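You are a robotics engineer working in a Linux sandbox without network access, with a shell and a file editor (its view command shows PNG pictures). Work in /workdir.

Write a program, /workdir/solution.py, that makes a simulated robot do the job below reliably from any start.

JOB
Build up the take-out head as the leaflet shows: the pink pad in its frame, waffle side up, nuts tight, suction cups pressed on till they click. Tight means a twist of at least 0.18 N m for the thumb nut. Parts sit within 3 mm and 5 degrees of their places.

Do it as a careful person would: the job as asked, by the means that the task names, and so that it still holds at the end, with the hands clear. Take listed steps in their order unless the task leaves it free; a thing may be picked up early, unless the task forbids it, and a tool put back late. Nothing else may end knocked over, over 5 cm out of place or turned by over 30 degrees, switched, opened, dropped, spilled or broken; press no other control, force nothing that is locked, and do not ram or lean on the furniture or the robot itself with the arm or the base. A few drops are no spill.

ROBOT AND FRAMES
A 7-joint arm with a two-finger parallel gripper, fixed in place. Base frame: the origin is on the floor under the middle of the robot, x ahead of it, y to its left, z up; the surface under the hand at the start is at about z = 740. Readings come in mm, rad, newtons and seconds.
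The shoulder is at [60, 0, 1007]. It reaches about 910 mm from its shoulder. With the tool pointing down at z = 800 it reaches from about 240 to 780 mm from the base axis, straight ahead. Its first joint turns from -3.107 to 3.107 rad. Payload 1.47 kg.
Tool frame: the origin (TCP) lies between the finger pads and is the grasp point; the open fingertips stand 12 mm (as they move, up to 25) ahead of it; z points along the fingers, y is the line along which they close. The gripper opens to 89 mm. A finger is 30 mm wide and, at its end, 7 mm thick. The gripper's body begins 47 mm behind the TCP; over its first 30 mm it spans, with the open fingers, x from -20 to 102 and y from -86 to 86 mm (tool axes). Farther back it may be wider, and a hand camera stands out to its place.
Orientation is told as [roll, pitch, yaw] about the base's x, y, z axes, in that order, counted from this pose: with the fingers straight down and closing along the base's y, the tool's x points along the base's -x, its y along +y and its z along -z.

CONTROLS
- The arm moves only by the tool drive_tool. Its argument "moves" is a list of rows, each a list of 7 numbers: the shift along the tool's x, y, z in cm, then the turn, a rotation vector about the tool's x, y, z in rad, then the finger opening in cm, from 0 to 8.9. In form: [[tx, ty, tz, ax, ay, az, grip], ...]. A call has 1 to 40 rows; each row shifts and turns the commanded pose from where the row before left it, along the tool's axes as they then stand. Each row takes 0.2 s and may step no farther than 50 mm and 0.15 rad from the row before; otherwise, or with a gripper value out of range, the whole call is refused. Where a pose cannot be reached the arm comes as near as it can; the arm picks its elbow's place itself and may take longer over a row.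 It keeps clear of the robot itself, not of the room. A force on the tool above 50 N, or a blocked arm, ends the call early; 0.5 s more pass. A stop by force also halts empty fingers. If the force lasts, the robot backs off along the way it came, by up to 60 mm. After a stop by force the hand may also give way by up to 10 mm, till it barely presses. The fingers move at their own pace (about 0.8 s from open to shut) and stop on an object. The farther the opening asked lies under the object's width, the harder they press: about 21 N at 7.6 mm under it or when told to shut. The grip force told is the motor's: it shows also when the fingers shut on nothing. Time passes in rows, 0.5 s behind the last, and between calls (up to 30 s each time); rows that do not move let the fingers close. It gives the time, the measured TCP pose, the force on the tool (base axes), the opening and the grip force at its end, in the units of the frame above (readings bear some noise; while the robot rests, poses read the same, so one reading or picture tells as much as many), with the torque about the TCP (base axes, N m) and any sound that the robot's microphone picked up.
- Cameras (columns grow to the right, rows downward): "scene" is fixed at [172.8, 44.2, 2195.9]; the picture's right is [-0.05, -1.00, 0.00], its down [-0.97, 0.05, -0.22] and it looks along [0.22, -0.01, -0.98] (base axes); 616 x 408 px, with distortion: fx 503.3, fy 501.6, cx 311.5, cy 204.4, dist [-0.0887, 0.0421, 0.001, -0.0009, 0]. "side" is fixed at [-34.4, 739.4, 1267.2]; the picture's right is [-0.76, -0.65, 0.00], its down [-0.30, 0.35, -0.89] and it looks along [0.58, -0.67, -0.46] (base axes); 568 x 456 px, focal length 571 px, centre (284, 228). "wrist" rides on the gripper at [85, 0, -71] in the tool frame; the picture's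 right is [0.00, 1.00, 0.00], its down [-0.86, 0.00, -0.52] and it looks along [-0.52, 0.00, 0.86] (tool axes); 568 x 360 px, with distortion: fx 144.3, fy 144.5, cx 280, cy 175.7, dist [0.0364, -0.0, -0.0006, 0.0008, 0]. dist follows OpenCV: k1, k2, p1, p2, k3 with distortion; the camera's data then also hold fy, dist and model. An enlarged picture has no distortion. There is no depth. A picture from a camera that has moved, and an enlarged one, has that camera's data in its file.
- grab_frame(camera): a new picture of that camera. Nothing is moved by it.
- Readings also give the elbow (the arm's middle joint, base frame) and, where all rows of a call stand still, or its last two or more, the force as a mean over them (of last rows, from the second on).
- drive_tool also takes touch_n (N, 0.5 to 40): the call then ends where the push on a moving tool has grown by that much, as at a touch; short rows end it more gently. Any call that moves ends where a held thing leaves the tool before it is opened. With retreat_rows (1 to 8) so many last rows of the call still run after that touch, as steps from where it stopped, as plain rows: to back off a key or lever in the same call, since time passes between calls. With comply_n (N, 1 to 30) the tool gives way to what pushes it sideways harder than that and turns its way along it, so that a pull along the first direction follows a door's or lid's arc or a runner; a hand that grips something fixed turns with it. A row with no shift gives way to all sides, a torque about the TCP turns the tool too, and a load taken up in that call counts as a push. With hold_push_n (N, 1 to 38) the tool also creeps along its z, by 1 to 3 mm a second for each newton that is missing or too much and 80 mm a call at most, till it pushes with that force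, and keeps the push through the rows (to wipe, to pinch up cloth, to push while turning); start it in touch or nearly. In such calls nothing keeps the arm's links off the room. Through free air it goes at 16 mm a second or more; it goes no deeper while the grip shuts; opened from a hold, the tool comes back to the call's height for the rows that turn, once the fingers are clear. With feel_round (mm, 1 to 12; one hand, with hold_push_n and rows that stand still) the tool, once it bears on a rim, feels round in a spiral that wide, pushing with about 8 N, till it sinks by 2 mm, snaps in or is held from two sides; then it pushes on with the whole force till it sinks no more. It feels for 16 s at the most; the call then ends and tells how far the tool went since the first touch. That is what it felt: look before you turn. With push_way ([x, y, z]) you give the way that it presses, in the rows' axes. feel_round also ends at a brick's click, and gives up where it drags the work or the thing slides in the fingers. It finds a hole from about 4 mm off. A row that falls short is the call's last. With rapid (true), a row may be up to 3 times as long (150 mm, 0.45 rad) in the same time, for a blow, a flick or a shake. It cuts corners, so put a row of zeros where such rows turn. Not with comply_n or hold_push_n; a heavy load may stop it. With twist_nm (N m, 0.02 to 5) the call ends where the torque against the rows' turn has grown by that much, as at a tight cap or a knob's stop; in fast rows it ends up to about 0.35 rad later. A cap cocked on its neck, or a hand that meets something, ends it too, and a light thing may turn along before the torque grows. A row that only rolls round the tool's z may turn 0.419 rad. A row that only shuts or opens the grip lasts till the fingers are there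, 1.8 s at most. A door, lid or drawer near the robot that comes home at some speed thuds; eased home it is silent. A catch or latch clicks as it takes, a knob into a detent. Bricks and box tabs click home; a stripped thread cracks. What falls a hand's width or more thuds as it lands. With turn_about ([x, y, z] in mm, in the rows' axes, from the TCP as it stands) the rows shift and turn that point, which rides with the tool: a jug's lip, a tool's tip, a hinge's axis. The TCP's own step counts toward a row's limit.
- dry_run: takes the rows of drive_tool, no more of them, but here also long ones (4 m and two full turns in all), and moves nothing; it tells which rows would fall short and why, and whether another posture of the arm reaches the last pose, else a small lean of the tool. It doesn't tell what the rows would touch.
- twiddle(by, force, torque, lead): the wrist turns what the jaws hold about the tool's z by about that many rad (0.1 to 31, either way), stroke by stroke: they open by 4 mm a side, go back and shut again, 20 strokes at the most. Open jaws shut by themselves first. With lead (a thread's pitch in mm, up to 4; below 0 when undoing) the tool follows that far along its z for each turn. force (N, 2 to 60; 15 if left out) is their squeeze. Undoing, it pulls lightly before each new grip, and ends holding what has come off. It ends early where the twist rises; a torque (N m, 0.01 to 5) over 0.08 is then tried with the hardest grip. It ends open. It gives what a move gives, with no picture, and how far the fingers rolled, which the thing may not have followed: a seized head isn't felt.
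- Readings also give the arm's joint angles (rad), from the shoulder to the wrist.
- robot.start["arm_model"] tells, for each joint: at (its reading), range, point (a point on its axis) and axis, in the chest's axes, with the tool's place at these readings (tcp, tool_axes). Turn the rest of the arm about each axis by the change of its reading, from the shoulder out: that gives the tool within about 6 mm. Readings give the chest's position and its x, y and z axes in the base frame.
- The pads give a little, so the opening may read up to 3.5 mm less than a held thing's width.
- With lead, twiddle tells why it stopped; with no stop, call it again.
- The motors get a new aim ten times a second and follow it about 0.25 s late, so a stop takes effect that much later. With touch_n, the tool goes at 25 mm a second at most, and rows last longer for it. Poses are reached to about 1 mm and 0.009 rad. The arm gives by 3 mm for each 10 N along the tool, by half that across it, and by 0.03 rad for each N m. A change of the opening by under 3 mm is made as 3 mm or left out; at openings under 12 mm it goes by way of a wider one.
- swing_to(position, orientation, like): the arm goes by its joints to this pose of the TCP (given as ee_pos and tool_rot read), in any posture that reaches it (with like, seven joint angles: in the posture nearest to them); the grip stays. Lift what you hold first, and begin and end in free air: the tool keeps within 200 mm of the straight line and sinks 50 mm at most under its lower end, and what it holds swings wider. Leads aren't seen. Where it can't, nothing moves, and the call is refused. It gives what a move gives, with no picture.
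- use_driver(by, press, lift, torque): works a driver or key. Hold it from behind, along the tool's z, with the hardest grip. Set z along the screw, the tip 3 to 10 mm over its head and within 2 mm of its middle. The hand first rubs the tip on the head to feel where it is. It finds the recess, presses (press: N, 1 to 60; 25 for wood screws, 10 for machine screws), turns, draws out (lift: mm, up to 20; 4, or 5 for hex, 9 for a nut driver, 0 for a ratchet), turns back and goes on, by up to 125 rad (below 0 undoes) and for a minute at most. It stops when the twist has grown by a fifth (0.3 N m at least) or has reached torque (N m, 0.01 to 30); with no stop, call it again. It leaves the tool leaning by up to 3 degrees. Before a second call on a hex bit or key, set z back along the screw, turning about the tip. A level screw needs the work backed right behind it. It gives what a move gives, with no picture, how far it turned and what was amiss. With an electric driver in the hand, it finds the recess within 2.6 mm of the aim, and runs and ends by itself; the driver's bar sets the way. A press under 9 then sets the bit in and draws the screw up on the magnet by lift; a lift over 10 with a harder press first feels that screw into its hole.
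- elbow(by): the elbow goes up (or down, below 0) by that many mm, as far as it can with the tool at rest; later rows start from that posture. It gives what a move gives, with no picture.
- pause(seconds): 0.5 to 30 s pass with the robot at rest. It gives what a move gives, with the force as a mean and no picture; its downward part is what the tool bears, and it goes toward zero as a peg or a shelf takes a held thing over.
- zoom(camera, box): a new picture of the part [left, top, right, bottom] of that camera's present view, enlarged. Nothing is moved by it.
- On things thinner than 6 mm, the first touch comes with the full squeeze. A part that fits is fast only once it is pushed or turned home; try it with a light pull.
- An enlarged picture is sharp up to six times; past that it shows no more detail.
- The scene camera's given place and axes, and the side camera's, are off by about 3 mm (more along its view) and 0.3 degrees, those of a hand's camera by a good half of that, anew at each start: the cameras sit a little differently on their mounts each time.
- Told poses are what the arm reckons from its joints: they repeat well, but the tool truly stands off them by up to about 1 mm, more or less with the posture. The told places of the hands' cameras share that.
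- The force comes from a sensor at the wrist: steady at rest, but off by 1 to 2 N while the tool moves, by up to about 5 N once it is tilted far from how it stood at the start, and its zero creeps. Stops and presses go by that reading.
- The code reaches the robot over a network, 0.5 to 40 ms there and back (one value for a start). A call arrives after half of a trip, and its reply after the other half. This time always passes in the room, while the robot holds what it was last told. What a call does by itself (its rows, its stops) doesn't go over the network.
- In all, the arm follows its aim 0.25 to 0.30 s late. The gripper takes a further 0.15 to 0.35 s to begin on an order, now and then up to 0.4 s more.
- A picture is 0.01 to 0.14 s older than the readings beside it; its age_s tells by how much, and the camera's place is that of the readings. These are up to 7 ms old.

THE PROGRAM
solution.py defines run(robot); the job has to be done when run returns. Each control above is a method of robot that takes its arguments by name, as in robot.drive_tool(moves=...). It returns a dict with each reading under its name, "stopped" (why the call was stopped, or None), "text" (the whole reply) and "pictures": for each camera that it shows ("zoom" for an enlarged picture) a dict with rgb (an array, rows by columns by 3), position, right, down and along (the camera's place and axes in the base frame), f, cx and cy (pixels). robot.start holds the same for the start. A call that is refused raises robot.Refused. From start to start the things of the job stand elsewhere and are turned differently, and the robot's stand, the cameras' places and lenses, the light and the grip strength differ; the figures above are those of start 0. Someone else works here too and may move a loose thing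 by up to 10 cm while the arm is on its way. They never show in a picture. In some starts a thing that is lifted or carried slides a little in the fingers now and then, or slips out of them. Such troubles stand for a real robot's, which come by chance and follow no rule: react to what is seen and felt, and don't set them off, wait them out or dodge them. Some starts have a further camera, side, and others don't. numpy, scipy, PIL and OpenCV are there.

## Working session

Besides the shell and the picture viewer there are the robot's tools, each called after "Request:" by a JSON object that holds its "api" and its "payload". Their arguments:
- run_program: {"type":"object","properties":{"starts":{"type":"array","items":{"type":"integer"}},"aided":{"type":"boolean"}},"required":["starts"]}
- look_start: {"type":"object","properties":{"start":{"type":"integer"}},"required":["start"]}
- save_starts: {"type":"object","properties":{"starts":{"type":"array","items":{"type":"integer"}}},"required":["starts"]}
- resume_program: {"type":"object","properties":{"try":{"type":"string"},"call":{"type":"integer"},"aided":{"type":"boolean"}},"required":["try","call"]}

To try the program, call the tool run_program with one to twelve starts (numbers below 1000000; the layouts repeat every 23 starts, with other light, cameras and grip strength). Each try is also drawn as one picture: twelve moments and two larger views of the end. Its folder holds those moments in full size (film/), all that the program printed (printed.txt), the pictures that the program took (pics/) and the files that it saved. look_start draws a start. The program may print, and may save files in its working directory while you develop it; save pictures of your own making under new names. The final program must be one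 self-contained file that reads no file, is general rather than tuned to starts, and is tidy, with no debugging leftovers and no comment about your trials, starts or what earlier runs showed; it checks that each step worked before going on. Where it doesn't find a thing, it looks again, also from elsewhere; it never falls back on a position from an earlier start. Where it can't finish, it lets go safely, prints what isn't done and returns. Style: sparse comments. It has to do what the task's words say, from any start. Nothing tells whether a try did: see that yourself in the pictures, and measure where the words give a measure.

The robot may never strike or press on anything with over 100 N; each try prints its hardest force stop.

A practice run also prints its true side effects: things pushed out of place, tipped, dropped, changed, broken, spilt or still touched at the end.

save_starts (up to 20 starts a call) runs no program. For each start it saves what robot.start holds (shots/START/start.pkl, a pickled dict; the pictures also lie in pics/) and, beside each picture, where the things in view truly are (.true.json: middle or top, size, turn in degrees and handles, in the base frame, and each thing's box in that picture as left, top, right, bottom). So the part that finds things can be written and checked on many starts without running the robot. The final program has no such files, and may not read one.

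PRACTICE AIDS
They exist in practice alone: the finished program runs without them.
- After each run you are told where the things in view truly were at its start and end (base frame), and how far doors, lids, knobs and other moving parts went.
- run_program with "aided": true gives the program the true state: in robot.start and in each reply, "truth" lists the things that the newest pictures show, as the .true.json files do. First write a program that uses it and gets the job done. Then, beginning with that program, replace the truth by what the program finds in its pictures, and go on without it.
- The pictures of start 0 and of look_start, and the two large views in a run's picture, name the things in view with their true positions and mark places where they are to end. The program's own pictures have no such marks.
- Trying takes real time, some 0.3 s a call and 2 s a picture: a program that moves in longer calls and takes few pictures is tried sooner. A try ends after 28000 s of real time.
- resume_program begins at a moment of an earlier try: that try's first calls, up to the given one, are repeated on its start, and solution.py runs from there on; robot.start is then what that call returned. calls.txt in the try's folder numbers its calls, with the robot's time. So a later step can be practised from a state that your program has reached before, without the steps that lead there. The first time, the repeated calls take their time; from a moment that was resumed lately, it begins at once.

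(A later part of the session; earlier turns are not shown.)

```bash
cd /workdir && sed -n 270,345p runs/025_start24/log.txt | cut -c1-200 | grep -v "dr 3  \|dr 2  " ; echo ......; grep -n "LOWER\|TROUBLE\|INSERT\|EXAMINE\|IN_HAND\|SET_DOWN\|RUB" runs/025_start24/log.txt | sed -n 20,140p | cut -c1-170 | grep -v "RUB.*False"
```

```text
  #194 dr 7 touch_n=5 t400 590.9 339.8 770.3 | -0.0 0.0 -3.13 F 0.1 0.9 0.9 Mz 0.0 g 52.4 0.1 q3 -0.39  
  #196 zoom wrist pic 57
IN_HAND [-0.2 0.0 30.6 y3.142 l0.000] -> ([-0.3 -0.0 30.6 y-3.142 l0.000] 0.62)
INSERT [620.0 19.2 780.6 y1.570 l0.000] 5 1.6 6.0
  #198 dr 16  t407 620.3 19.7 884.3 | -0.0 0.0 1.57 F 0.3 0.7 -0.7 Mz -0.01 g 42.3 26.8 q3 -0.85  
  #199 el 0 by=150 t408 620.3 19.4 884.5 | -0.0 0.0 1.57 F 0.0 -0.2 -0.4 Mz 0.0 g 42.3 26.8 q3 -0.41  
  #200 dr 4  t410 620.0 19.2 851.5 | 0.0 -0.0 1.57 F 0.3 0.6 -0.5 Mz 0.0 g 42.3 27.2 q3 -0.4  
  #201 zoom wrist pic 58
IN_HAND [-0.3 -0.0 37.6 y-3.142 l0.000] -> ([-0.3 0.0 30.6 y-3.142 l0.002] 0.61)
  #202 dr 4 touch_n=5 t412 620.0 18.5 820.7 | 0.0 -0.0 1.57 F -0.2 0.3 -0.1 Mz -0.01 g 42.3 26.3 q3 -0.38  
  #204 dr 5 touch_n=3.5 t415 620.3 19.6 810.7 | 0.0 0.0 1.57 F -0.1 0.6 0.4 Mz -0.01 g 42.3 26.9 q3 -0.38 TOUCH 
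LOWER 811.24 6.0 -> -0.64
  #208 dr 1  t419 620.4 19.6 810.6 | -0.0 0.0 1.57 F 0.4 0.3 1.1 Mz 0.0 g 42.3 27.1 q3 -0.38  
  #210 dr 6  t422 619.8 19.7 858.2 | -0.0 0.0 1.57 F -0.2 1.0 0.0 Mz -0.01 g 52.4 0.2 q3 -0.4  
CONFIRM <pad [620.4 19.8 780.0 y1.567 l0.000]> [620.0 19.2 780.6 y1.570 l0.000]
  #211 zoom wrist pic 59
EXAMINE <pad [620.4 19.8 780.0 y1.567 l0.000]> [620.0 19.2 780.6 y1.570 l0.000] -> ([620.1 19.5 780.5 y1.567 l0.001] 0.86)
LAY pad frame [619.5 19.8 784.2 y1.570 l0.000] 28.8
CLEAR
PICK <pad frame [687.9 206.5 740.0 y0.871 l0.000]> [619.5 19.8 784.2 y1.570 l0.000]
  #212 dr 20  t427 687.5 206.2 884.8 | 0.0 -0.0 -2.27 F 0.1 0.3 -0.1 Mz -0.01 g 64.4 0.1 q3 0.09  
  #213 dr 5  t429 687.8 206.5 812.5 | -0.0 0.0 -2.27 F -0.1 0.4 0.3 Mz -0.01 g 64.4 0.0 q3 0.09  
  #214 zoom wrist pic 60
EXAMINE <pad frame [687.9 206.5 740.0 y0.871 l0.000]> [687.9 206.5 740.0 y0.871 l0.000] -> ([689.1 206.8 740.0 y0.861 l0.000] 0.82)
  #215 dr 1  t430 689.2 207.2 797.6 | 0.0 0.0 -2.28 F -0.1 0.0 0.5 Mz -0.01 g 64.9 0.2 q3 0.09  
APPROACH <pad frame [689.1 206.8 740.0 y0.861 l0.000]> . -> Way([689.1 206.8 764.1 y0.861 l0.000] 64.6 [0.0 0.0 24.1 y3.142 l0.000])
  #216 dr 7 touch_n=5 t432 689.1 207.2 763.4 | 0.0 0.0 -2.28 F 0.4 0.6 0.3 Mz -0.01 g 64.9 0.1 q3 0.09  
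  #218 zoom wrist pic 61
IN_HAND [-0.2 0.0 23.8 y-0.000 l0.002] -> ([0.1 -0.1 23.8 y0.000 l0.002] 0.76)
INSERT [619.5 19.8 784.2 y1.570 l0.000] 28.8 1.6 6.0
  #220 dr 10  t439 619.8 20.3 885.9 | 0.0 -0.0 -1.57 F -0.1 0.1 0.0 Mz -0.01 g 55.9 27.4 q3 0.18  
  #221 dr 4  t440 619.7 19.1 856.9 | 0.0 0.0 -1.57 F 0.3 0.3 -0.6 Mz -0.01 g 55.9 27.7 q3 0.18  
  #222 zoom wrist pic 62
IN_HAND [0.0 -0.1 30.8 y0.000 l0.002] -> ([0.0 -0.1 23.4 y-0.000 l0.003] 0.92)
  #223 dr 3 touch_n=5 t442 619.5 19.6 840.9 | 0.0 0.0 -1.57 F -0.1 0.2 -0.6 Mz 0.01 g 55.9 28.3 q3 0.18  
  #225 dr 12 touch_n=3.5 t446 620.0 19.3 813.7 | 0.0 0.0 -1.57 F 0.1 0.5 0.7 Mz 0.0 g 55.9 27.5 q3 0.17 TOUCH 
LOWER 808.02 6.0 -> 5.68
  #229 dr 11  t452 620.2 19.9 813.9 | 0.0 0.0 -1.57 F -0.8 0.3 5.3 Mz 0.01 g 55.9 28.2 q3 0.17  
  #230 dr 11  t455 620.0 19.2 813.8 | 0.0 0.0 -1.57 F 0.5 -0.7 4.5 Mz 0.01 g 55.9 28.1 q3 0.17  
RUB [619.5 19.9 808.0 y1.570 l0.002] -> False
  #231 dr 1  t456 619.6 19.5 817.1 | 0.0 0.0 -1.57 F 0.2 0.6 -0.6 Mz 0.0 g 55.9 27.9 q3 0.17  
  #233 dr 4 touch_n=3.5 t458 620.3 20.0 813.6 | 0.0 0.0 -1.57 F -1.2 0.5 0.5 Mz 0.05 g 55.9 27.8 q3 0.17 TOUCH 
LOWER 808.02 6.0 -> 5.48
  #237 dr 11  t464 620.3 19.9 813.5 | 0.0 0.0 -1.57 F -1.2 0.7 4.8 Mz -0.04 g 55.9 27.4 q3 0.17  
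  #238 dr 11  t467 620.2 19.2 813.9 | 0.0 0.0 -1.57 F -0.2 -0.8 4.3 Mz 0.04 g 55.9 27.8 q3 0.17  
RUB [619.5 19.9 808.0 y1.570 l0.002] -> False
  #239 dr 1  t468 620.3 19.5 817.2 | -0.0 -0.0 -1.57 F -1.5 1.9 -1.5 Mz 0.05 g 55.9 27.5 q3 0.17  
  #241 dr 4 touch_n=3.5 t471 620.2 20.6 814.2 | -0.0 -0.0 -1.57 F -1.8 0.7 -0.3 Mz 0.04 g 55.9 27.7 q3 0.17 TOUCH 
LOWER 808.02 6.0 -> 5.68
  #246 dr 11  t479 620.2 20.4 813.7 | 0.0 0.0 -1.57 F -2.6 -0.4 5.9 Mz 0.06 g 55.9 27.9 q3 0.18  
  #247 dr 11  t482 620.2 19.2 813.6 | 0.0 0.0 -1.57 F -2.1 -1.6 5.9 Mz -0.03 g 55.9 28.3 q3 0.18  
RUB [619.5 19.9 808.0 y1.570 l0.002] -> False
  #248 dr 1  t483 619.8 19.6 816.2 | -0.0 0.0 -1.57 F -0.1 0.6 -0.8 Mz 0.0 g 55.9 28.0 q3 0.18  
......
239:IN_HAND [0.1 0.0 23.6 y-3.142 l0.007] -> ([0.3 0.1 23.6 y-3.142 l0.007] 0.9)
241:INSERT [619.5 19.8 772.2 y1.570 l0.000] 40.8 1.6 6.0
246:IN_HAND [0.3 0.1 30.6 y-3.142 l0.007] -> ([0.3 0.0 23.6 y-3.142 l0.008] 0.96)
254:LOWER 795.87 6.0 -> -0.37
260:EXAMINE <backing plate [620.1 19.4 771.9 y-1.573 l0.000]> [619.5 19.8 772.2 y-1.572 l0.000] -> ([620.0 19.2 772.2 y-1.582 l0.002] 0.86)
267:EXAMINE <pad [590.1 336.5 740.0 y-3.134 l0.000]> [590.1 336.5 740.0 y-3.134 l0.000] -> ([590.8 338.9 740.1 y-3.131 l0.000] 0.84)
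273:IN_HAND [-0.2 0.0 30.6 y3.142 l0.000] -> ([-0.3 -0.0 30.6 y-3.142 l0.000] 0.62)
275:INSERT [620.0 19.2 780.6 y1.570 l0.000] 5 1.6 6.0
280:IN_HAND [-0.3 -0.0 37.6 y-3.142 l0.000] -> ([-0.3 0.0 30.6 y-3.142 l0.002] 0.61)
287:LOWER 811.24 6.0 -> -0.64
293:EXAMINE <pad [620.4 19.8 780.0 y1.567 l0.000]> [620.0 19.2 780.6 y1.570 l0.000] -> ([620.1 19.5 780.5 y1.567 l0.001] 0.86)
300:EXAMINE <pad frame [687.9 206.5 740.0 y0.871 l0.000]> [687.9 206.5 740.0 y0.871 l0.000] -> ([689.1 206.8 740.0 y0.861 l0.000] 0.82)
306:IN_HAND [-0.2 0.0 23.8 y-0.000 l0.002] -> ([0.1 -0.1 23.8 y0.000 l0.002] 0.76)
308:INSERT [619.5 19.8 784.2 y1.570 l0.000] 28.8 1.6 6.0
312:IN_HAND [0.0 -0.1 30.8 y0.000 l0.002] -> ([0.0 -0.1 23.4 y-0.000 l0.003] 0.92)
319:LOWER 808.02 6.0 -> 5.68
329:LOWER 808.02 6.0 -> 5.48
340:LOWER 808.02 6.0 -> 5.68
351:LOWER 808.02 6.0 -> 5.68
361:LOWER 808.02 6.0 -> 5.68
372:LOWER 808.02 6.0 -> 5.48
384:LOWER 808.02 6.0 -> 5.68
395:LOWER 808.02 6.0 -> 5.68
406:LOWER 808.02 6.0 -> 5.68
416:LOWER 808.02 6.0 -> 5.88
426:LOWER 808.02 6.0 -> 5.48
432:TROUBLE in lay the pad frame doesn't go into its place
435:SET_DOWN
442:LOWER 764.13 2.5 -> 5.57
454:EXAMINE <pad [620.1 19.5 780.5 y1.567 l0.000]> [620.0 19.2 780.6 y1.570 l0.000] -> ([619.6 19.7 780.4 y1.568 l0.002] 0.76)
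463:EXAMINE <pad frame [579.8 299.8 740.0 y2.095 l0.000]> [579.8 299.8 740.0 y2.095 l0.000] -> ([579.3 300.1 740.0 y2.092 l0.000] 0.94)
469:IN_HAND [0.2 0.0 24.0 y0.000 l0.003] -> ([-0.3 0.1 24.0 y-0.000 l0.003] 0.87)
471:INSERT [619.5 19.8 784.2 y1.570 l0.000] 28.8 1.6 6.0
474:TROUBLE in lay the pad frame slipped out of the fingers
503:EXAMINE <pad [619.6 19.7 780.4 y1.568 l0.000]> [620.0 19.2 780.6 y1.570 l0.000] -> ([619.3 19.7 780.6 y1.567 l0.003] 0.92)
511:EXAMINE <pad frame [575.4 298.0 740.0 y2.155 l0.000]> [575.4 298.0 740.0 y2.155 l0.000] -> ([576.1 298.1 740.0 y2.158 l0.000] 0.91)
517:IN_HAND [-0.2 -0.0 24.1 y-0.000 l0.004] -> ([0.1 0.0 24.1 y0.000 l0.004] 0.89)
519:INSERT [619.5 19.8 784.2 y1.570 l0.000] 28.8 1.6 6.0
524:IN_HAND [0.1 0.0 31.1 y0.000 l0.004] -> ([0.2 -0.1 23.6 y0.000 l0.006] 0.9)
531:LOWER 808.29 6.0 -> 2.21
541:LOWER 808.29 6.0 -> 2.31
552:LOWER 808.29 6.0 -> 2.21
562:LOWER 808.29 6.0 -> 2.21
572:LOWER 808.29 6.0 -> 2.31
584:LOWER 808.29 6.0 -> 2.21
595:LOWER 808.29 6.0 -> 2.31
606:LOWER 808.29 6.0 -> 2.31
620:LOWER 808.29 6.0 -> 2.21
631:LOWER 808.29 6.0 -> 2.11
642:LOWER 808.29 6.0 -> 2.11
648:TROUBLE in lay the pad frame doesn't go into its place
651:SET_DOWN
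658:LOWER 764.13 2.5 -> 2.37
670:EXAMINE <pad [619.3 19.7 780.6 y1.567 l0.000]> [620.0 19.2 780.6 y1.570 l0.000] -> ([619.6 19.6 780.5 y1.571 l0.002] 0.77)
679:EXAMINE <pad frame [580.2 299.7 740.0 y2.093 l0.000]> [580.2 299.7 740.0 y2.093 l0.000] -> ([579.9 299.9 739.9 y2.091 l0.000] 0.87)
685:IN_HAND [0.0 0.0 24.1 y-0.000 l0.002] -> ([-0.2 0.1 24.1 y-0.000 l0.002] 0.85)
687:INSERT [619.5 19.8 784.2 y1.570 l0.000] 28.8 1.6 6.0
690:TROUBLE in lay the pad frame slipped out of the fingers
720:EXAMINE <pad [619.6 19.6 780.5 y1.571 l0.000]> [620.0 19.2 780.6 y1.570 l0.000] -> ([619.7 19.9 780.6 y1.566 l0.005] 0.91)
728:EXAMINE <pad frame [606.6 250.3 740.0 y2.181 l0.000]> [606.6 250.3 740.0 y2.181 l0.000] -> ([607.2 250.5 740.0 y2.184 l0.000] 0.89)
734:IN_HAND [-0.9 0.0 23.7 y-0.000 l0.001] -> ([-1.0 0.0 23.7 y0.000 l0.001] 0.87)
736:INSERT [619.5 19.8 784.2 y1.570 l0.000] 28.8 1.6 6.0
739:TROUBLE in lay the pad frame slipped out of the fingers
768:EXAMINE <pad [619.7 19.9 780.6 y1.566 l0.000]> [620.0 19.2 780.6 y1.570 l0.000] -> ([619.6 19.8 780.6 y1.568 l0.004] 0.91)
776:EXAMINE <pad frame [604.6 249.8 740.0 y2.143 l0.000]> [604.6 249.8 740.0 y2.143 l0.000] -> ([605.4 249.7 739.9 y2.145 l0.000] 0.89)
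782:IN_HAND [-0.1 -0.0 23.9 y-0.000 l0.002] -> ([0.1 0.1 23.9 y-0.000 l0.002] 0.89)
784:INSERT [619.5 19.8 784.2 y1.570 l0.000] 28.8 1.6 6.0
788:TROUBLE in lay the pad frame slipped out of the fingers
817:EXAMINE <pad [619.6 19.8 780.6 y1.568 l0.000]> [620.0 19.2 780.6 y1.570 l0.000] -> ([619.3 19.7 780.7 y1.567 l0.003] 0.91)
825:EXAMINE <pad frame [606.8 249.7 740.0 y2.196 l0.000]> [606.8 249.7 740.0 y2.196 l0.000] -> ([607.8 249.9 740.0 y2.197 l0.000] 0.86)
831:IN_HAND [0.3 0.0 24.1 y0.000 l0.002] -> ([-0.1 0.1 24.1 y0.000 l0.002] 0.86)
833:INSERT [619.5 19.8 784.2 y1.570 l0.000] 28.8 1.6 6.0
836:TROUBLE in lay the pad frame slipped out of the fingers
892:EXAMINE <pad [619.3 19.7 780.7 y1.567 l0.000]> [620.0 19.2 780.6 y1.570 l0.000] -> ([619.6 19.9 780.7 y1.566 l0.007] 0.87)
900:EXAMINE <pad frame [613.4 254.4 740.0 y2.297 l0.000]> [613.4 254.4 740.0 y2.297 l0.000] -> ([613.8 254.2 740.1 y2.297 l0.000] 0.92)
906:IN_HAND [0.2 0.0 24.2 y-0.000 l0.000] -> ([0.2 -0.1 24.2 y0.000 l0.000] 0.87)
908:INSERT [619.5 19.8 784.2 y1.570 l0.000] 28.8 1.6 6.0
912:IN_HAND [0.2 -0.1 31.2 y0.000 l0.000] -> ([0.3 -0.1 24.0 y0.000 l0.002] 0.9)
920:LOWER 808.44 6.0 -> -0.14
926:EXAMINE <pad frame [619.7 19.4 784.1 y1.566 l0.000]> [619.5 19.8 784.2 y1.570 l0.000] -> ([619.4 19.5 784.0 y1.565 l0.003] 0.89)
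934:EXAMINE <thumb nut [596.1 -121.4 740.0 y3.142 l0.000]> [596.1 -121.4 740.0 y3.142 l0.000] -> ([594.8 -120.5 740.1 y3.142 l0.000] 0.93)
940:IN_HAND [-0.1 0.0 36.6 y1.047 l0.000] -> ([-0.6 -0.1 36.6 y1.047 l0.000] 0.95)
943:INSERT [619.4 -33.2 798.2 y1.570 l0.000] 14.8 12.3 3.0
947:IN_HAND [-0.6 -0.1 43.6 y1.047 l0.000] -> ([-0.4 -0.1 36.3 y1.047 l0.001] 0.8)
958:LOWER 834.83 3.0 -> 5.67
965:EXAMINE <thumb nut [619.5 -32.6 803.9 y2.742 l0.000]> [619.4 -33.2 805.2 y1.570 l0.000] -> ([619.6 -32.6 804.6 y1.570 l0.000] 0.82)
982:EXAMINE <thumb nut [619.6 -32.6 804.6 y1.570 l0.000]> [619.4 -33.2 805.2 y1.570 l0.000] -> ([619.5 -33.3 802.0 y1.570 l0.000] 0.86)
997:EXAMINE <thumb nut [619.5 -33.3 802.0 y1.570 l0.000]> [619.4 -33.2 805.2 y1.570 l0.000] -> ([619.7 -33.2 800.2 y1.570 l0.000] 0.86)
1012:EXAMINE <thumb nut [619.7 -33.2 800.2 y1.570 l0.000]> [619.4 -33.2 805.2 y1.570 l0.000] -> ([619.8 -33.1 798.5 y1.570 l0.000] 0.86)
1032:EXAMINE <thumb nut [610.5 -185.6 740.0 y3.142 l0.000]> [610.5 -185.6 740.0 y3.142 l0.000] -> ([608.7 -187.0 740.0 y3.142 l0.000] 0.88)
1038:IN_HAND [0.7 0.0 35.8 y-1.571 l0.000] -> ([0.8 -0.1 35.8 y-1.571 l0.000] 0.85)
1040:INSERT [619.6 72.8 798.2 y1.570 l0.000] 14.8 12.3 3.0
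1045:IN_HAND [0.8 -0.1 42.8 y-1.571 l0.000] -> ([0.9 -0.1 35.7 y-1.571 l0.000] 0.76)
1051:LOWER 833.99 3.0 -> 6.11
1058:EXAMINE <thumb nut [619.4 72.4 804.3 y-0.001 l0.000]> [619.6 72.8 805.2 y1.570 l0.000] -> ([619.5 73.3 805.0 y1.570 l0.000] 0.79)
1067:EXAMINE <thumb nut [619.5 73.3 805.0 y1.570 l0.000]> [619.6 72.8 805.2 y1.570 l0.000] -> ([619.7 72.8 804.3 y1.570 l0.000] 0.81)
1078:EXAMINE <thumb nut [619.7 72.8 804.3 y1.570 l0.000]> [619.6 72.8 805.2 y1.570 l0.000] -> ([619.7 72.8 803.7 y1.570 l0.000] 0.85)
1089:EXAMINE <thumb nut [619.7 72.8 803.7 y1.570 l0.000]> [619.6 72.8 805.2 y1.570 l0.000] -> ([619.7 72.8 802.6 y1.570 l0.000] 0.9)
1096:EXAMINE <thumb nut [619.7 72.8 802.6 y1.570 l0.000]> [619.6 72.8 805.2 y1.570 l0.000] -> ([619.6 72.8 802.1 y1.570 l0.000] 0.91)
```

```bash
cd /workdir && cat src/b_parts.py; sed -n 1,80p exp_slip.py
```

```text
# ---------------------------------------------------------------- the things

TABLE = 740.0
DECK, GROOVE = 32.2, 28.3            # heights of the head's plate and of its grooves over the table
INNER, OUTER, FITTING = 53.0, 108.0, 48.2   # the studs and an arm's fittings, from the middle
INNER_TIP, OUTER_TIP = 73.0, 56.8
POCKET = 8.4                         # height of the pocket's floor in the backing plate
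SHOULDER, NIPPLE = 30.0, 38.0        # where a cup sits on an arm's fitting, and the fitting's tip
PITCH = 1.0
TIGHT = 0.19                         # N m


def head_shape():
    shape = Shape(3.0).outline(194.2, 55.8, DECK).outline(256, 55.8, 21.4).outline(129.5, 109.5, 7.7)
    shape.block(256, 55.8, 21.4, GROOVE).block(194.2, 55.8, 21.4, DECK).block(129.5, 109.5, 0, 7.7).drum(20, 0, 22)
    for side in (-1, 1):
        shape.outline(9.3, 55.8, DECK, side * 123.3).block(9.3, 55.8, 21.4, DECK, side * 123.3)
        shape.outline(21.5, 55.8, GROOVE, side * OUTER)
    shape.step = 1.6
    for side, (x, foot, tip) in itertools.product((-1, 1), ((INNER, DECK, INNER_TIP), (OUTER, GROOVE, OUTER_TIP))):
        shape.post(2.9, foot, tip - 1, side * x).circle(1.9, tip, side * x)
    return shape


def slab_shape(height, length, width, through):
    shape = Shape().box(127.9, 55.3, 0, height).outline(length, width, height)
    for x, z in itertools.product((-INNER, INNER), (0, height)):
        shape.circle(3.6, z, x)
    return shape.outline(length, width, 0) if through else shape


def pad_shape():
    shape = Shape().box(65.8, 44.1, 1.7, 22.4).outline(63.5, 41.5, 26).block(63.5, 41.5, 0, 26)
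    shape.step = 4.0
    for i, j in itertools.product(range(8), range(5)):
        shape.outline(5.3, 5.5, 26, (i - 3.5) * 7.65, (j - 2) * 7.85)
    return shape


def arm_shape():
    shape = Shape().box(119.5, 19.4, 0, 14).circle(3.6, 14).circle(3.6, 0)
    for x in (-FITTING, FITTING):
        corners = [(x + 7.2 * math.cos(k * PI / 3), 7.2 * math.sin(k * PI / 3), 29.8) for k in range(6)]
        for k in range(6):
            shape.line(corners[k - 1], corners[k]).line((*corners[k][:2], 16), corners[k])
        shape.drum(6.2, 14, 29.8, x).post(3.4, 29.8, 36.5, x).circle(2.0, 37.8, x)
    return shape


def nut_shape():
    shape = Shape(1.1).post(12.9, 8.8, 18).post(8, 0, 8.2).drum(12, 8.2, 19)
    return shape.circle(12.9, 18.2).circle(12.9, 8.8).circle(3.27, 19).circle(8, 8.1).circle(8, 0).circle(4, 0)


def cup_shape():
    shape = Shape(1.1).circle(13.5, 21.3).drum(13.5, 20.7, 21.3).circle(12.5, 12.3).drum(12.5, 11.3, 12.3)
    return shape.post(7.85, 0, 8).drum(8, 8, 21).circle(7.85, 0).circle(3.5, 0)


def leaflet_shape():
    sheet = Shape(7.0).outline(420, 301, 0, 0, 154).outline(403, 262, 0, 0, 142).outline(403, 87.5, 0, 0, 142)
    sheet.outline(201.5, 175, 0, 0, 185.5).line((0, 11, 0), (0, 273, 0)).outline(72.5, 61, 0, 101, 49)
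    lean = rot((PI / 3, 0, 0))
    shape = Shape().add(sheet.points @ lean.T, sheet.tangents @ lean.T).block(420, 170, -10, 265, 0, 80)
    sides, limits = shape.solids.pop()
    shape.solids.append((np.vstack([sides, lean[:, 2]]), np.r_[limits, 0]))
    return shape


class Kind:
    """A kind of loose part.

    grip: the height at which the fingers touch it, and how far their tips reach past that.
    pinches: where else they can hold it, each as a point, the axis that they close along and the width there.
    quarters: the quarter turns that it needs when it stands on an end, on a side and upside down.
    hues: the range of its colour, in degrees.
    """

    def __init__(self, name, count, shape, size, grip, pinches, quarters, hues=None):
        self.name, self.count, self.shape, self.grip, self.pinches, self.hues = name, count, shape, grip, pinches, hues
        self.length, self.width, self.height = self.size = size
        self.round, self.middle, self.radius = self.length == self.width, UP * self.height / 2, norm(size) / 2
        self.turns = np.arange(24) * PI / 12 if self.round else (0, PI)
        self.corners = np.array(list(itertools.product((-0.5, 0.5), (-0.5, 0.5), (0, 1)))) * size
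        self.faces = list(zip([*np.eye(3), *-np.eye(3)], (*quarters[:2], 0, *quarters)))

    def resting(self, up):
        """The part's pose when it rests on the origin with this one of its axes pointing up."""
        turn = turn_between(up, UP)
        return pose(UP * (np.abs(up) @ self.size) / 2 - turn @ self.middle, turn)


def slab_pinches(height):
    return [((x, 0, height / 2), 1, 56) for x in (0, -30, 30)] + [((x, 0, height / 2), 2, height) for x in (-45, 45)]


HEAD, LEAFLET = head_shape(), leaflet_shape()
PLATE = Kind("backing plate", 1, slab_shape(12, 67.2, 45.1, False), (128, 55.6, 12), (7.5, 5),
             slab_pinches(12), (1, 2, 2), (205, 265))
PAD = Kind("pad", 1, pad_shape(), (66, 44, 26), (15, 8),
           [((0, 0, 13), 0, 66), ((0, 0, 13), 1, 44), ((0, 0, 13), 2, 26)], (1, 1, 2), (310, 368))
FRAME = Kind("pad frame", 1, slab_shape(14, 67.4, 45.8, True), (128, 55.6, 14), (8.5, 6), slab_pinches(14), (1, 2, 0))
ARM = Kind("cup arm", 2, arm_shape(), (120, 20, 38), (10, 4),
           [((x, 0, 7), 1, 20) for x in (0, -25, 25, -46, 46)] + [((x, 0, 27), 0, 14) for x in (-FITTING, FITTING)], (3, 1, 2))
NUT = Kind("thumb nut", 4, nut_shape(), (26, 26, 19), (15, 3.5), [((0, 0, z), 1, 26) for z in (12, 15)], (1, 1, 2), (20, 70))
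CUP = Kind("suction cup", 4, cup_shape(), (27, 27, 21.5), (16, 12), [((0, 0, 12), 1, 27)], (1, 1, 2), (115, 180))
KINDS = (PLATE, PAD, CUP, NUT, FRAME, ARM)
EDGEWISE = Shape().outline(122, 14, 14)      # an arm or the frame on its side, seen from above
SQUASHED_CUP = CUP.shape.scaled(np.array([1.02, 0.89, 1]))


class Thing:
    def __init__(self, kind, at):
        self.kind, self.at, self.failures, self.least_match = kind, at, 0, 0.75

    def middle(self):
        return apply(self.at, self.kind.middle)

    def solids(self):
        return self.kind.shape.placed(self.at)

    def foot(self):
        """How far over the table its lowest point is."""
        return min(self.at[2, 3], apply(self.at, self.kind.shape.points)[:, 2].min()) - TABLE

    def face(self):
        """Its axis that points most nearly up, and the quarter turns that it needs from there."""
        return max(self.kind.faces, key=lambda face: face[0] @ self.at[2, :3])

    def fallen(self):
        return lean_of(self.at) * self.kind.radius > 2.5

    def settle(self, slack, propped=True):
        """Squares up a pose that is nearly square, and puts it on the table if it is within slack of it."""
        kind, turn = self.kind, self.at[:3, :3]
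        if kind.round:
            turn = rot(UP * math.atan2(turn[1, 2], turn[0, 2])) @ rot((0, lean_of(self.at), 0))
        elif kind is FRAME and turn[2, 2] < 0:
            turn = turn * (1, -1, -1)
        up = max((turn @ up for up, _ in kind.faces), key=lambda up: up[2])
        if norm(up - UP) * kind.radius < (3.5 if propped or abs(turn[2, 2]) < 0.9 else 8):
            turn = turn_between(up, UP) @ turn
        self.at = pose(self.middle() - turn @ kind.middle, turn)
        if self.foot() < slack:
            self.at = shifted(self.at, -UP * self.foot())
        return self


def fingertip(gap):
    """How far the fingertips stand ahead of the TCP at this opening."""
    return math.sqrt(57 ** 2 - (gap - 17) ** 2 / 4) - 32


def hand_shape(gap):
    """What the hand hides from its own camera, in the tool's axes."""
    shape, tip = Shape().block(76, 110, -200, -80), fingertip(gap)
    for side, (low, high, thick) in itertools.product((-1, 1), ((0, 20, 10), (20, 40, 15), (40, 110, 42))):
        shape.block(33, thick, tip - high, tip - low + 1, 0, side * (gap + thick - 2) / 2)
    return shape


@functools.lru_cache(64)
def hand_points(gap):
    """Points all over the fingers, the body, the camera and the wrist, in the tool's axes."""
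    points = []
    for height in range(0, 97, 8):
        thick = np.interp(height, (0, 24, 32, 42, 66), (7, 11, 13, 20, 54 - gap / 7))
        outline = [(x, out) for x in np.linspace(-15.5, 15.5, 5) for out in (0, thick)]
        outline += itertools.product((-15.5, 15.5), np.arange(8, thick - 3, 8))
        points += [(x, side * (gap / 2 + out), fingertip(gap) - height) for x, out in outline for side in (-1, 1)]
    points += itertools.product(np.linspace(-20, 102, 9), np.linspace(-26, 26, 5), (-47, -77))
    points += itertools.product((60, 112), (-26, 26), (-105,))
    points += [(55 * math.cos(a), 60 * math.sin(a), -z) for a in np.arange(12) * PI / 6 for z in range(90, 340, 40)]
    return np.array(points)

import random as _random
_JOB = []
_init = Job.__init__
def _i(self, robot):
    _init(self, robot); _JOB.append(self)
Job.__init__ = _i
SEED = 2
ODDS = {PLATE: .3, PAD: .25, FRAME: .3, ARM: .4, NUT: .12, CUP: .12}
class Slippy:
    def __init__(s, robot):
        s._r = robot; s.start = robot.start; s.Refused = robot.Refused
        s.rnd = _random.Random(int(abs(robot.start['pictures']['scene']['position'][0]) * 1000) + SEED); s.thing = None; s.left = None; s.count = 0
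    def __getattr__(s, name): return getattr(s._r, name)
    def drive_tool(s, moves, **k):
        thing = _JOB[0].thing if _JOB else None
        if thing is not s.thing:
            s.thing = thing
            s.left = s.rnd.randrange(1, 19) if thing and s.count < 4 and s.rnd.random() < ODDS[thing.kind] * (1 if _JOB[0].seen is not s.__dict__.get('seen') else .3) else None
            s.seen = _JOB[0].seen
        if thing and s.left is not None and not k and np.abs(np.array(moves)[:, :3]).sum() > 1.5:
            if s.left < len(moves) and len(moves) < 34:
                moves = [list(m) for m in moves] + [[0.] * 7 for _ in range(6)]
                for m in moves[s.left:s.left + 4]: m[6] = min(8.9, _JOB[0].arm.gap / 10 + 1.2)
                dlog('DROP', thing.kind, 'row', s.left); s.left = None; s.count += 1
            else: s.left = max(0, s.left - len(moves))
        return s._r.drive_tool(moves=moves, **k)
def run(robot):
    _run(Spy(Slippy(robot)))
```

```bash
cd /workdir && grep -n "DROP\|TROUBLE" runs/025_start24/log.txt | cut -c1-150; sed -n 686,692p runs/025_start24/log.txt | cut -c1-220; sed -n 735,740p runs/025_start24/log.txt | cut -c1-220;  sed -n 783,789p runs/025_start24/log.txt | cut -c1-220; sed -n 832,837p runs/025_start24/log.txt | cut -c1-220; sed -n 906,922p runs/025_start24/log.txt | cut -c1-220; sed -n 306,320p runs/025_start24/log.txt | cut -c1-220
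```

```text
60:DROP backing plate row 5
62:TROUBLE in lay the backing plate slipped out of the fingers
124:DROP backing plate row 6
126:TROUBLE in lay the backing plate slipped out of the fingers
432:TROUBLE in lay the pad frame doesn't go into its place
474:TROUBLE in lay the pad frame slipped out of the fingers
648:TROUBLE in lay the pad frame doesn't go into its place
690:TROUBLE in lay the pad frame slipped out of the fingers
739:TROUBLE in lay the pad frame slipped out of the fingers
785:DROP pad frame row 3
788:TROUBLE in lay the pad frame slipped out of the fingers
834:DROP pad frame row 1
836:TROUBLE in lay the pad frame slipped out of the fingers
  #503 dr 3  t886 579.3 299.6 803.3 | 0.0 0.0 -1.05 F 0.0 0.8 -0.3 Mz -0.01 g 55.9 27.2 q3 0.06  
INSERT [619.5 19.8 784.2 y1.570 l0.000] 28.8 1.6 6.0
  #504 dr 12  t888 596.1 185.6 885.5 | 0.0 0.0 -1.25 F 0.4 0.8 0.6 Mz -0.01 g 0.0 12.7 q3 0.01 stopped in row 7: the held thing left the tool; the commanded pose is now the measured one HEARD thud
  #505 dr 5  t890 596.0 185.7 885.5 | 0.0 0.0 -1.25 F 0.3 0.8 0.5 Mz -0.01 g 0.0 17.4 q3 0.02  
TROUBLE in lay the pad frame slipped out of the fingers
CLEAR_HAND
  #506 dr 2  t891 596.0 185.7 885.5 | 0.0 0.0 -1.25 F 0.3 0.9 0.7 Mz -0.01 g 6.0 0.0 q3 0.02  
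  #533 dr 3  t950 606.7 250.5 804.0 | -0.0 0.0 -0.96 F 0.2 0.2 -0.1 Mz -0.02 g 55.9 27.3 q3 0.09  
INSERT [619.5 19.8 784.2 y1.570 l0.000] 28.8 1.6 6.0
  #534 dr 11  t952 608.6 224.7 885.0 | -0.01 0.0 -1.02 F 0.7 0.4 0.9 Mz -0.01 g 0.0 23.0 q3 0.09 stopped in row 4: the held thing left the tool; the commanded pose is now the measured one 
  #535 dr 5  t954 608.6 225.0 885.0 | -0.0 0.0 -1.02 F 0.6 0.5 0.8 Mz -0.02 g 0.0 22.7 q3 0.09  
TROUBLE in lay the pad frame slipped out of the fingers
CLEAR_HAND
  #562 dr 3  t1012 604.7 250.1 805.0 | 0.0 0.0 -1.0 F 0.4 -0.2 0.5 Mz -0.02 g 52.0 1.6 q3 0.08  
INSERT [619.5 19.8 784.2 y1.570 l0.000] 28.8 1.6 6.0
DROP pad frame row 3
  #563 dr 11  t1013 604.6 250.4 808.7 | 0.0 0.0 -0.99 F 0.6 0.5 0.7 Mz -0.01 g 21.2 2.9 q3 0.08 stopped in row 1: the held thing left the tool; the commanded pose is now the measured one 
  #564 dr 5  t1014 604.6 250.4 808.7 | 0.0 0.0 -0.99 F 0.1 0.1 0.8 Mz -0.01 g 0.0 22.7 q3 0.08  
TROUBLE in lay the pad frame slipped out of the fingers
CLEAR_HAND
  #591 dr 3  t1074 607.1 250.0 803.7 | -0.01 0.01 -0.95 F 0.1 -0.1 -0.5 Mz -0.01 g 55.9 27.9 q3 0.08  
INSERT [619.5 19.8 784.2 y1.570 l0.000] 28.8 1.6 6.0
DROP pad frame row 1
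  #592 dr 11  t1078 619.3 19.5 884.9 | -0.0 0.0 -1.57 F 0.8 0.0 0.3 Mz -0.01 g 0.0 23.2 q3 -0.13  
TROUBLE in lay the pad frame slipped out of the fingers
CLEAR_HAND
IN_HAND [0.2 0.0 24.2 y-0.000 l0.000] -> ([0.2 -0.1 24.2 y0.000 l0.000] 0.87)
  #642 dr 3  t1184 614.0 254.3 803.5 | 0.0 0.0 -0.84 F -0.2 0.5 -0.6 Mz -0.02 g 55.9 27.2 q3 0.15  
INSERT [619.5 19.8 784.2 y1.570 l0.000] 28.8 1.6 6.0
  #643 dr 11  t1186 618.8 20.2 884.7 | 0.0 0.0 -1.57 F -0.1 0.8 -0.4 Mz -0.03 g 55.9 27.5 q3 -0.05  
  #644 dr 4  t1188 619.2 19.1 856.8 | -0.0 -0.0 -1.57 F 0.2 0.0 -0.6 Mz -0.02 g 55.9 27.7 q3 -0.05  
  #645 zoom wrist pic 124
IN_HAND [0.2 -0.1 31.2 y0.000 l0.000] -> ([0.3 -0.1 24.0 y0.000 l0.002] 0.9)
  #646 dr 2 touch_n=5 t1189 619.4 19.2 840.7 | -0.0 -0.0 -1.57 F 0.4 0.2 -0.5 Mz -0.02 g 55.9 27.5 q3 -0.05  
  #647 dr 3  t1190 619.4 19.2 840.9 | -0.0 -0.0 -1.57 F 0.6 0.1 -0.5 Mz -0.02 g 55.9 27.7 q3 -0.05  
  #648 dr 12 touch_n=3.5 t1194 619.9 19.2 808.4 | -0.0 0.0 -1.57 F 0.1 -0.3 0.8 Mz 0.0 g 55.9 28.0 q3 -0.04 TOUCH 
  #649 dr 2  t1195 619.9 19.2 808.4 | -0.0 0.0 -1.57 F 0.1 0.1 0.6 Mz 0.0 g 55.9 27.5 q3 -0.04  
  #650 dr 3  t1196 619.7 19.2 808.3 | 0.0 0.0 -1.58 F -1.4 -0.2 3.0 Mz 0.11 g 55.9 27.5 q3 -0.04  
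  #651 dr 3  t1197 619.7 19.2 808.3 | 0.0 0.0 -1.58 F 0.4 0.1 4.8 Mz 0.02 g 55.9 28.3 q3 -0.04  
  #652 dr 3  t1198 619.7 19.2 808.3 | 0.0 0.0 -1.58 F -2.0 -0.9 7.0 Mz 0.05 g 55.9 27.9 q3 -0.04  
LOWER 808.44 6.0 -> -0.14
  #653 dr 1  t1199 619.7 19.2 808.3 | 0.0 0.0 -1.58 F 0.2 0.0 0.5 Mz -0.03 g 55.9 27.5 q3 -0.04  
  #654 dr 2  t1201 619.9 19.2 807.4 | 0.0 0.0 -1.58 F 0.2 0.2 0.2 Mz -0.02 g 65.1 0.0 q3 -0.04  
IN_HAND [-0.2 0.0 23.8 y-0.000 l0.002] -> ([0.1 -0.1 23.8 y0.000 l0.002] 0.76)
  #219 dr 3  t436 689.5 206.8 804.0 | -0.0 0.0 -2.28 F 0.2 0.1 0.0 Mz 0.0 g 55.9 27.5 q3 0.09  
INSERT [619.5 19.8 784.2 y1.570 l0.000] 28.8 1.6 6.0
  #220 dr 10  t439 619.8 20.3 885.9 | 0.0 -0.0 -1.57 F -0.1 0.1 0.0 Mz -0.01 g 55.9 27.4 q3 0.18  
  #221 dr 4  t440 619.7 19.1 856.9 | 0.0 0.0 -1.57 F 0.3 0.3 -0.6 Mz -0.01 g 55.9 27.7 q3 0.18  
  #222 zoom wrist pic 62
IN_HAND [0.0 -0.1 30.8 y0.000 l0.002] -> ([0.0 -0.1 23.4 y-0.000 l0.003] 0.92)
  #223 dr 3 touch_n=5 t442 619.5 19.6 840.9 | 0.0 0.0 -1.57 F -0.1 0.2 -0.6 Mz 0.01 g 55.9 28.3 q3 0.18  
  #224 dr 3  t443 619.7 19.5 840.8 | 0.0 0.0 -1.57 F -0.2 0.3 -0.5 Mz 0.01 g 55.9 27.9 q3 0.18  
  #225 dr 12 touch_n=3.5 t446 620.0 19.3 813.7 | 0.0 0.0 -1.57 F 0.1 0.5 0.7 Mz 0.0 g 55.9 27.5 q3 0.17 TOUCH 
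  #226 dr 2  t447 620.0 19.3 813.7 | 0.0 0.0 -1.57 F -0.1 0.6 0.2 Mz -0.01 g 55.9 27.7 q3 0.17  
  #227 dr 3  t448 619.6 19.7 813.7 | 0.0 0.0 -1.57 F 0.3 0.0 2.8 Mz 0.02 g 55.9 27.4 q3 0.17  
  #228 dr 3  t449 619.7 19.7 813.7 | 0.0 0.0 -1.57 F -1.8 -0.2 6.3 Mz -0.01 g 55.9 27.5 q3 0.17  
LOWER 808.02 6.0 -> 5.68
  #229 dr 11  t452 620.2 19.9 813.9 | 0.0 0.0 -1.57 F -0.8 0.3 5.3 Mz 0.01 g 55.9 28.2 q3 0.17  
```

```bash
cd /workdir && cat src/e_arm.py; ls runs/025_start24; cat runs/025_start24/printed.txt
```

```text
# ---------------------------------------------------------------- moving the arm

def tool_turn(yaw, tilt=0.0):
    """The tool's axes at this yaw, leaning by tilt toward the side of the hand camera."""
    return rot(UP * yaw) @ DOWN @ rot((0, tilt, 0))


class Arm:
    def __init__(self, robot):
        self.robot = robot
        model, chest = robot.start["arm_model"], np.array(robot.start["chest position"])
        self.zero = np.array(model["at"])
        self.low, self.high = np.array(model["range"]).T
        self.pivots, self.axes = np.array(model["point"]) + chest, np.array(model["axis"])
        self.tool = pose(np.array(model["tcp"]) + chest, Rotation.from_matrix(np.array(model["tool_axes"]).T).as_matrix())
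        self.shoulder = self.pivots[0]
        self.clicks, self.swivel = 0, 0.0
        self.note(robot.start)
        self.aim, self.opening = self.at, min(self.gap, 89.0)

    def note(self, reply):
        self.clicks += any(sound in str(reply.get("heard", "")) for sound in ("snap", "click"))
        self.at = pose(reply["ee_pos"], Rotation.from_euler("xyz", reply["tool_rot"]).as_matrix() @ DOWN)
        self.joints, self.twist = np.array(reply["joint angles"]), reply["moment"][2]
        self.gap, self.force = reply["finger_gap"], np.array(reply.get("mean force", reply["contact_force"]))
        return reply

    def bearing(self, place):
        return math.atan2(place[1] - self.shoulder[1], place[0] - self.shoulder[0])

    def distance(self, place):
        return norm(place[:2] - self.shoulder[:2])

    def forward(self, joints):
        total, pivots, axes = np.eye(4), [], []
        for change, pivot, axis in zip(joints - self.zero, self.pivots, self.axes):
            pivots.append(apply(total, pivot))
            axes.append(total[:3, :3] @ axis)
            turn = rot(axis * change)
            total = total @ pose(pivot - turn @ pivot, turn)
        return total @ self.tool, np.array(pivots), np.array(axes)

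    def joints_for(self, goal, spare=0.12):
        """The joint angles that reach the pose with the elbow up, or None."""
        joints = np.array([self.bearing(goal[:3, 3]), 0.5, 0, 1.6, 0, 1.0, PI - self.split(goal)[1]])
        free = [0, 1, 3, 4, 5, 6]
        if min(norm(apply(goal, (0, 0, back))[:2]) for back in (0, -200)) < 235:
            return None
        for _ in range(25):
            at, pivots, axes = self.forward(joints)
            error = np.r_[(goal[:3, 3] - at[:3, 3]) / 300, rotvec(goal[:3, :3] @ at[:3, :3].T)]
            if np.abs(error).max() < 1e-3:
                within = (joints > self.low + spare).all() and (joints < self.high - spare).all()
                return joints if within and joints[3] > 0.5 and joints[5] > 0.15 else None
            rates = np.vstack([np.cross(axes, at[:3, 3] - pivots).T / 300, axes.T])[:, free]
            step = np.linalg.solve(rates.T @ rates + 1e-4 * np.eye(6), rates.T @ error)
            joints[free] += step * min(1.0, 0.4 / np.abs(step).max())
        return None

    def reaches(self, *goals):
        return all(self.joints_for(goal) is not None for goal in goals)

    def split(self, at):
        """A tool pose's lean as a rotation vector in its own axes, and its yaw from the arm's bearing."""
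        axis = np.cross(-UP, at[:3, 2])
        lean = axis * math.atan2(norm(axis), -at[2, 2]) / max(norm(axis), 1e-9)
        level = rot(-lean) @ at[:3, :3]
        return lean @ level, (math.atan2(-level[0, 1], level[1, 1]) - self.bearing(at[:3, 3])) % (2 * PI)

    def path(self, start, goal, step=45.0):
        """Poses along a straight line; the wrist turns the way that its range allows."""
        (lean, yaw), (last_lean, last_yaw) = self.split(start), self.split(goal)
        here, there = start[:3, 3], goal[:3, 3]

        def between(share):
            place = here + share * (there - here)
            level = tool_turn(yaw + share * (last_yaw - yaw) + self.bearing(place))
            return pose(place, level @ rot(lean + share * (last_lean - lean)))

        probes = [between(share)[:3, :3] for share in np.linspace(0, 1, 21)]
        turn = 20 * max(norm(rotvec(first.T @ second)) for first, second in zip(probes, probes[1:]))
        count = max(1, math.ceil(norm(there - here) / step), math.ceil(turn / 0.135))
        return [between(share) for share in np.arange(1, count + 1) / count]

    def drive(self, poses, still=0, **options):
        """Runs through the poses; gives why the arm stopped early, or None."""
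        poses = [self.aim] + list(poses)
        poses += poses[-1:] * still
        steps = [inverse(a) @ b for a, b in zip(poses, poses[1:])]
        rows = [np.r_[s[:3, 3] / 10, rotvec(s[:3, :3]), self.opening / 10].round(7).tolist() for s in steps]
        for first in range(0, len(rows), 40):
            stop = self.note(self.robot.drive_tool(moves=rows[first:first + 40], **options))["stopped"]
            goal = poses[min(first + 40, len(rows))]
            error = np.r_[self.at[:3, 3] - goal[:3, 3], rotvec(self.at[:3, :3] @ goal[:3, :3].T)]
            if stop and "row's line" in stop:
                way = goal[:3, 3] - poses[first][:3, 3]
                self.aim = shifted(goal, way * (error[:3] @ way) / max(way @ way, 1e-9))
            elif stop or norm(error[:3]) > 6 + norm(self.force) or norm(error[3:]) > 0.04:
                self.aim, stop = self.at, stop or "fell short"
            elif norm(self.force) < 3:
                self.aim = nudged(goal, error * (0.8 if norm(goal[:3, 3] - poses[first][:3, 3]) > 100 else 0.35))
            else:
                self.aim = goal
            if stop:
                return stop
        return None

    def route(self, goals, step=45.0):
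        poses = [self.aim]
        for goal in goals:
            poses += self.path(poses[-1], goal, step)
        return poses[1:]

    def move(self, *goals, step=45.0, still=0, **options):
        return self.drive(self.route(goals, step), still, **options)

    def shift(self, way, **options):
        return self.move(shifted(self.aim, way), **options)

    def grip(self, opening):
        self.opening = float(np.clip(opening, 0, 89))
        self.drive([], still=2)

    def unwind(self):
        """Rolls the wrist away from the end of its range."""
        if abs(self.split(self.aim)[1] - PI) > 2.6:
            self.drive([self.aim @ flat(yaw=-np.sign(self.joints[6]) * roll) for roll in (0.3, 0.6, 0.9)])

    def unflip(self):
        """Turns a flipped shoulder back, in free air where the upper arm stands nearly upright."""
        bearing, back = self.bearing(self.aim[:3, 3]), self.aim
        self.move(pose((*(self.shoulder + 410 * heading(bearing))[:2], 1020), tool_turn(bearing + self.split(back)[1])))
        joints, angles = self.joints_for(self.aim, 0), Rotation.from_matrix(self.aim[:3, :3] @ DOWN).as_euler("xyz")
        if joints is not None:
            self.note(self.robot.swing_to(position=self.aim[:3, 3].tolist(), orientation=angles.tolist(), like=joints.tolist()))
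        return self.move(back)

    def raise_elbow(self):
        """The tool stands truest with the elbow straight up."""
        if abs(self.joints[2]) > 0.2 and abs(self.joints[2] - self.swivel) > 0.15:
            self.note(self.robot.elbow(by=150))
            self.swivel = self.joints[2]

calls.txt
film
film.png
log.txt
pics
printed.txt
solution.py
views.pkl
Trouble: the backing plate slipped out of the fingers.
Trouble: the backing plate slipped out of the fingers.
Trouble: the pad frame doesn't go into its place.
Trouble: the pad frame slipped out of the fingers.
Trouble: the pad frame doesn't go into its place.
Trouble: the pad frame slipped out of the fingers.
Trouble: the pad frame slipped out of the fingers.
Trouble: the pad frame slipped out of the fingers.
Trouble: the pad frame slipped out of the fingers.
The take-out head is built.
```

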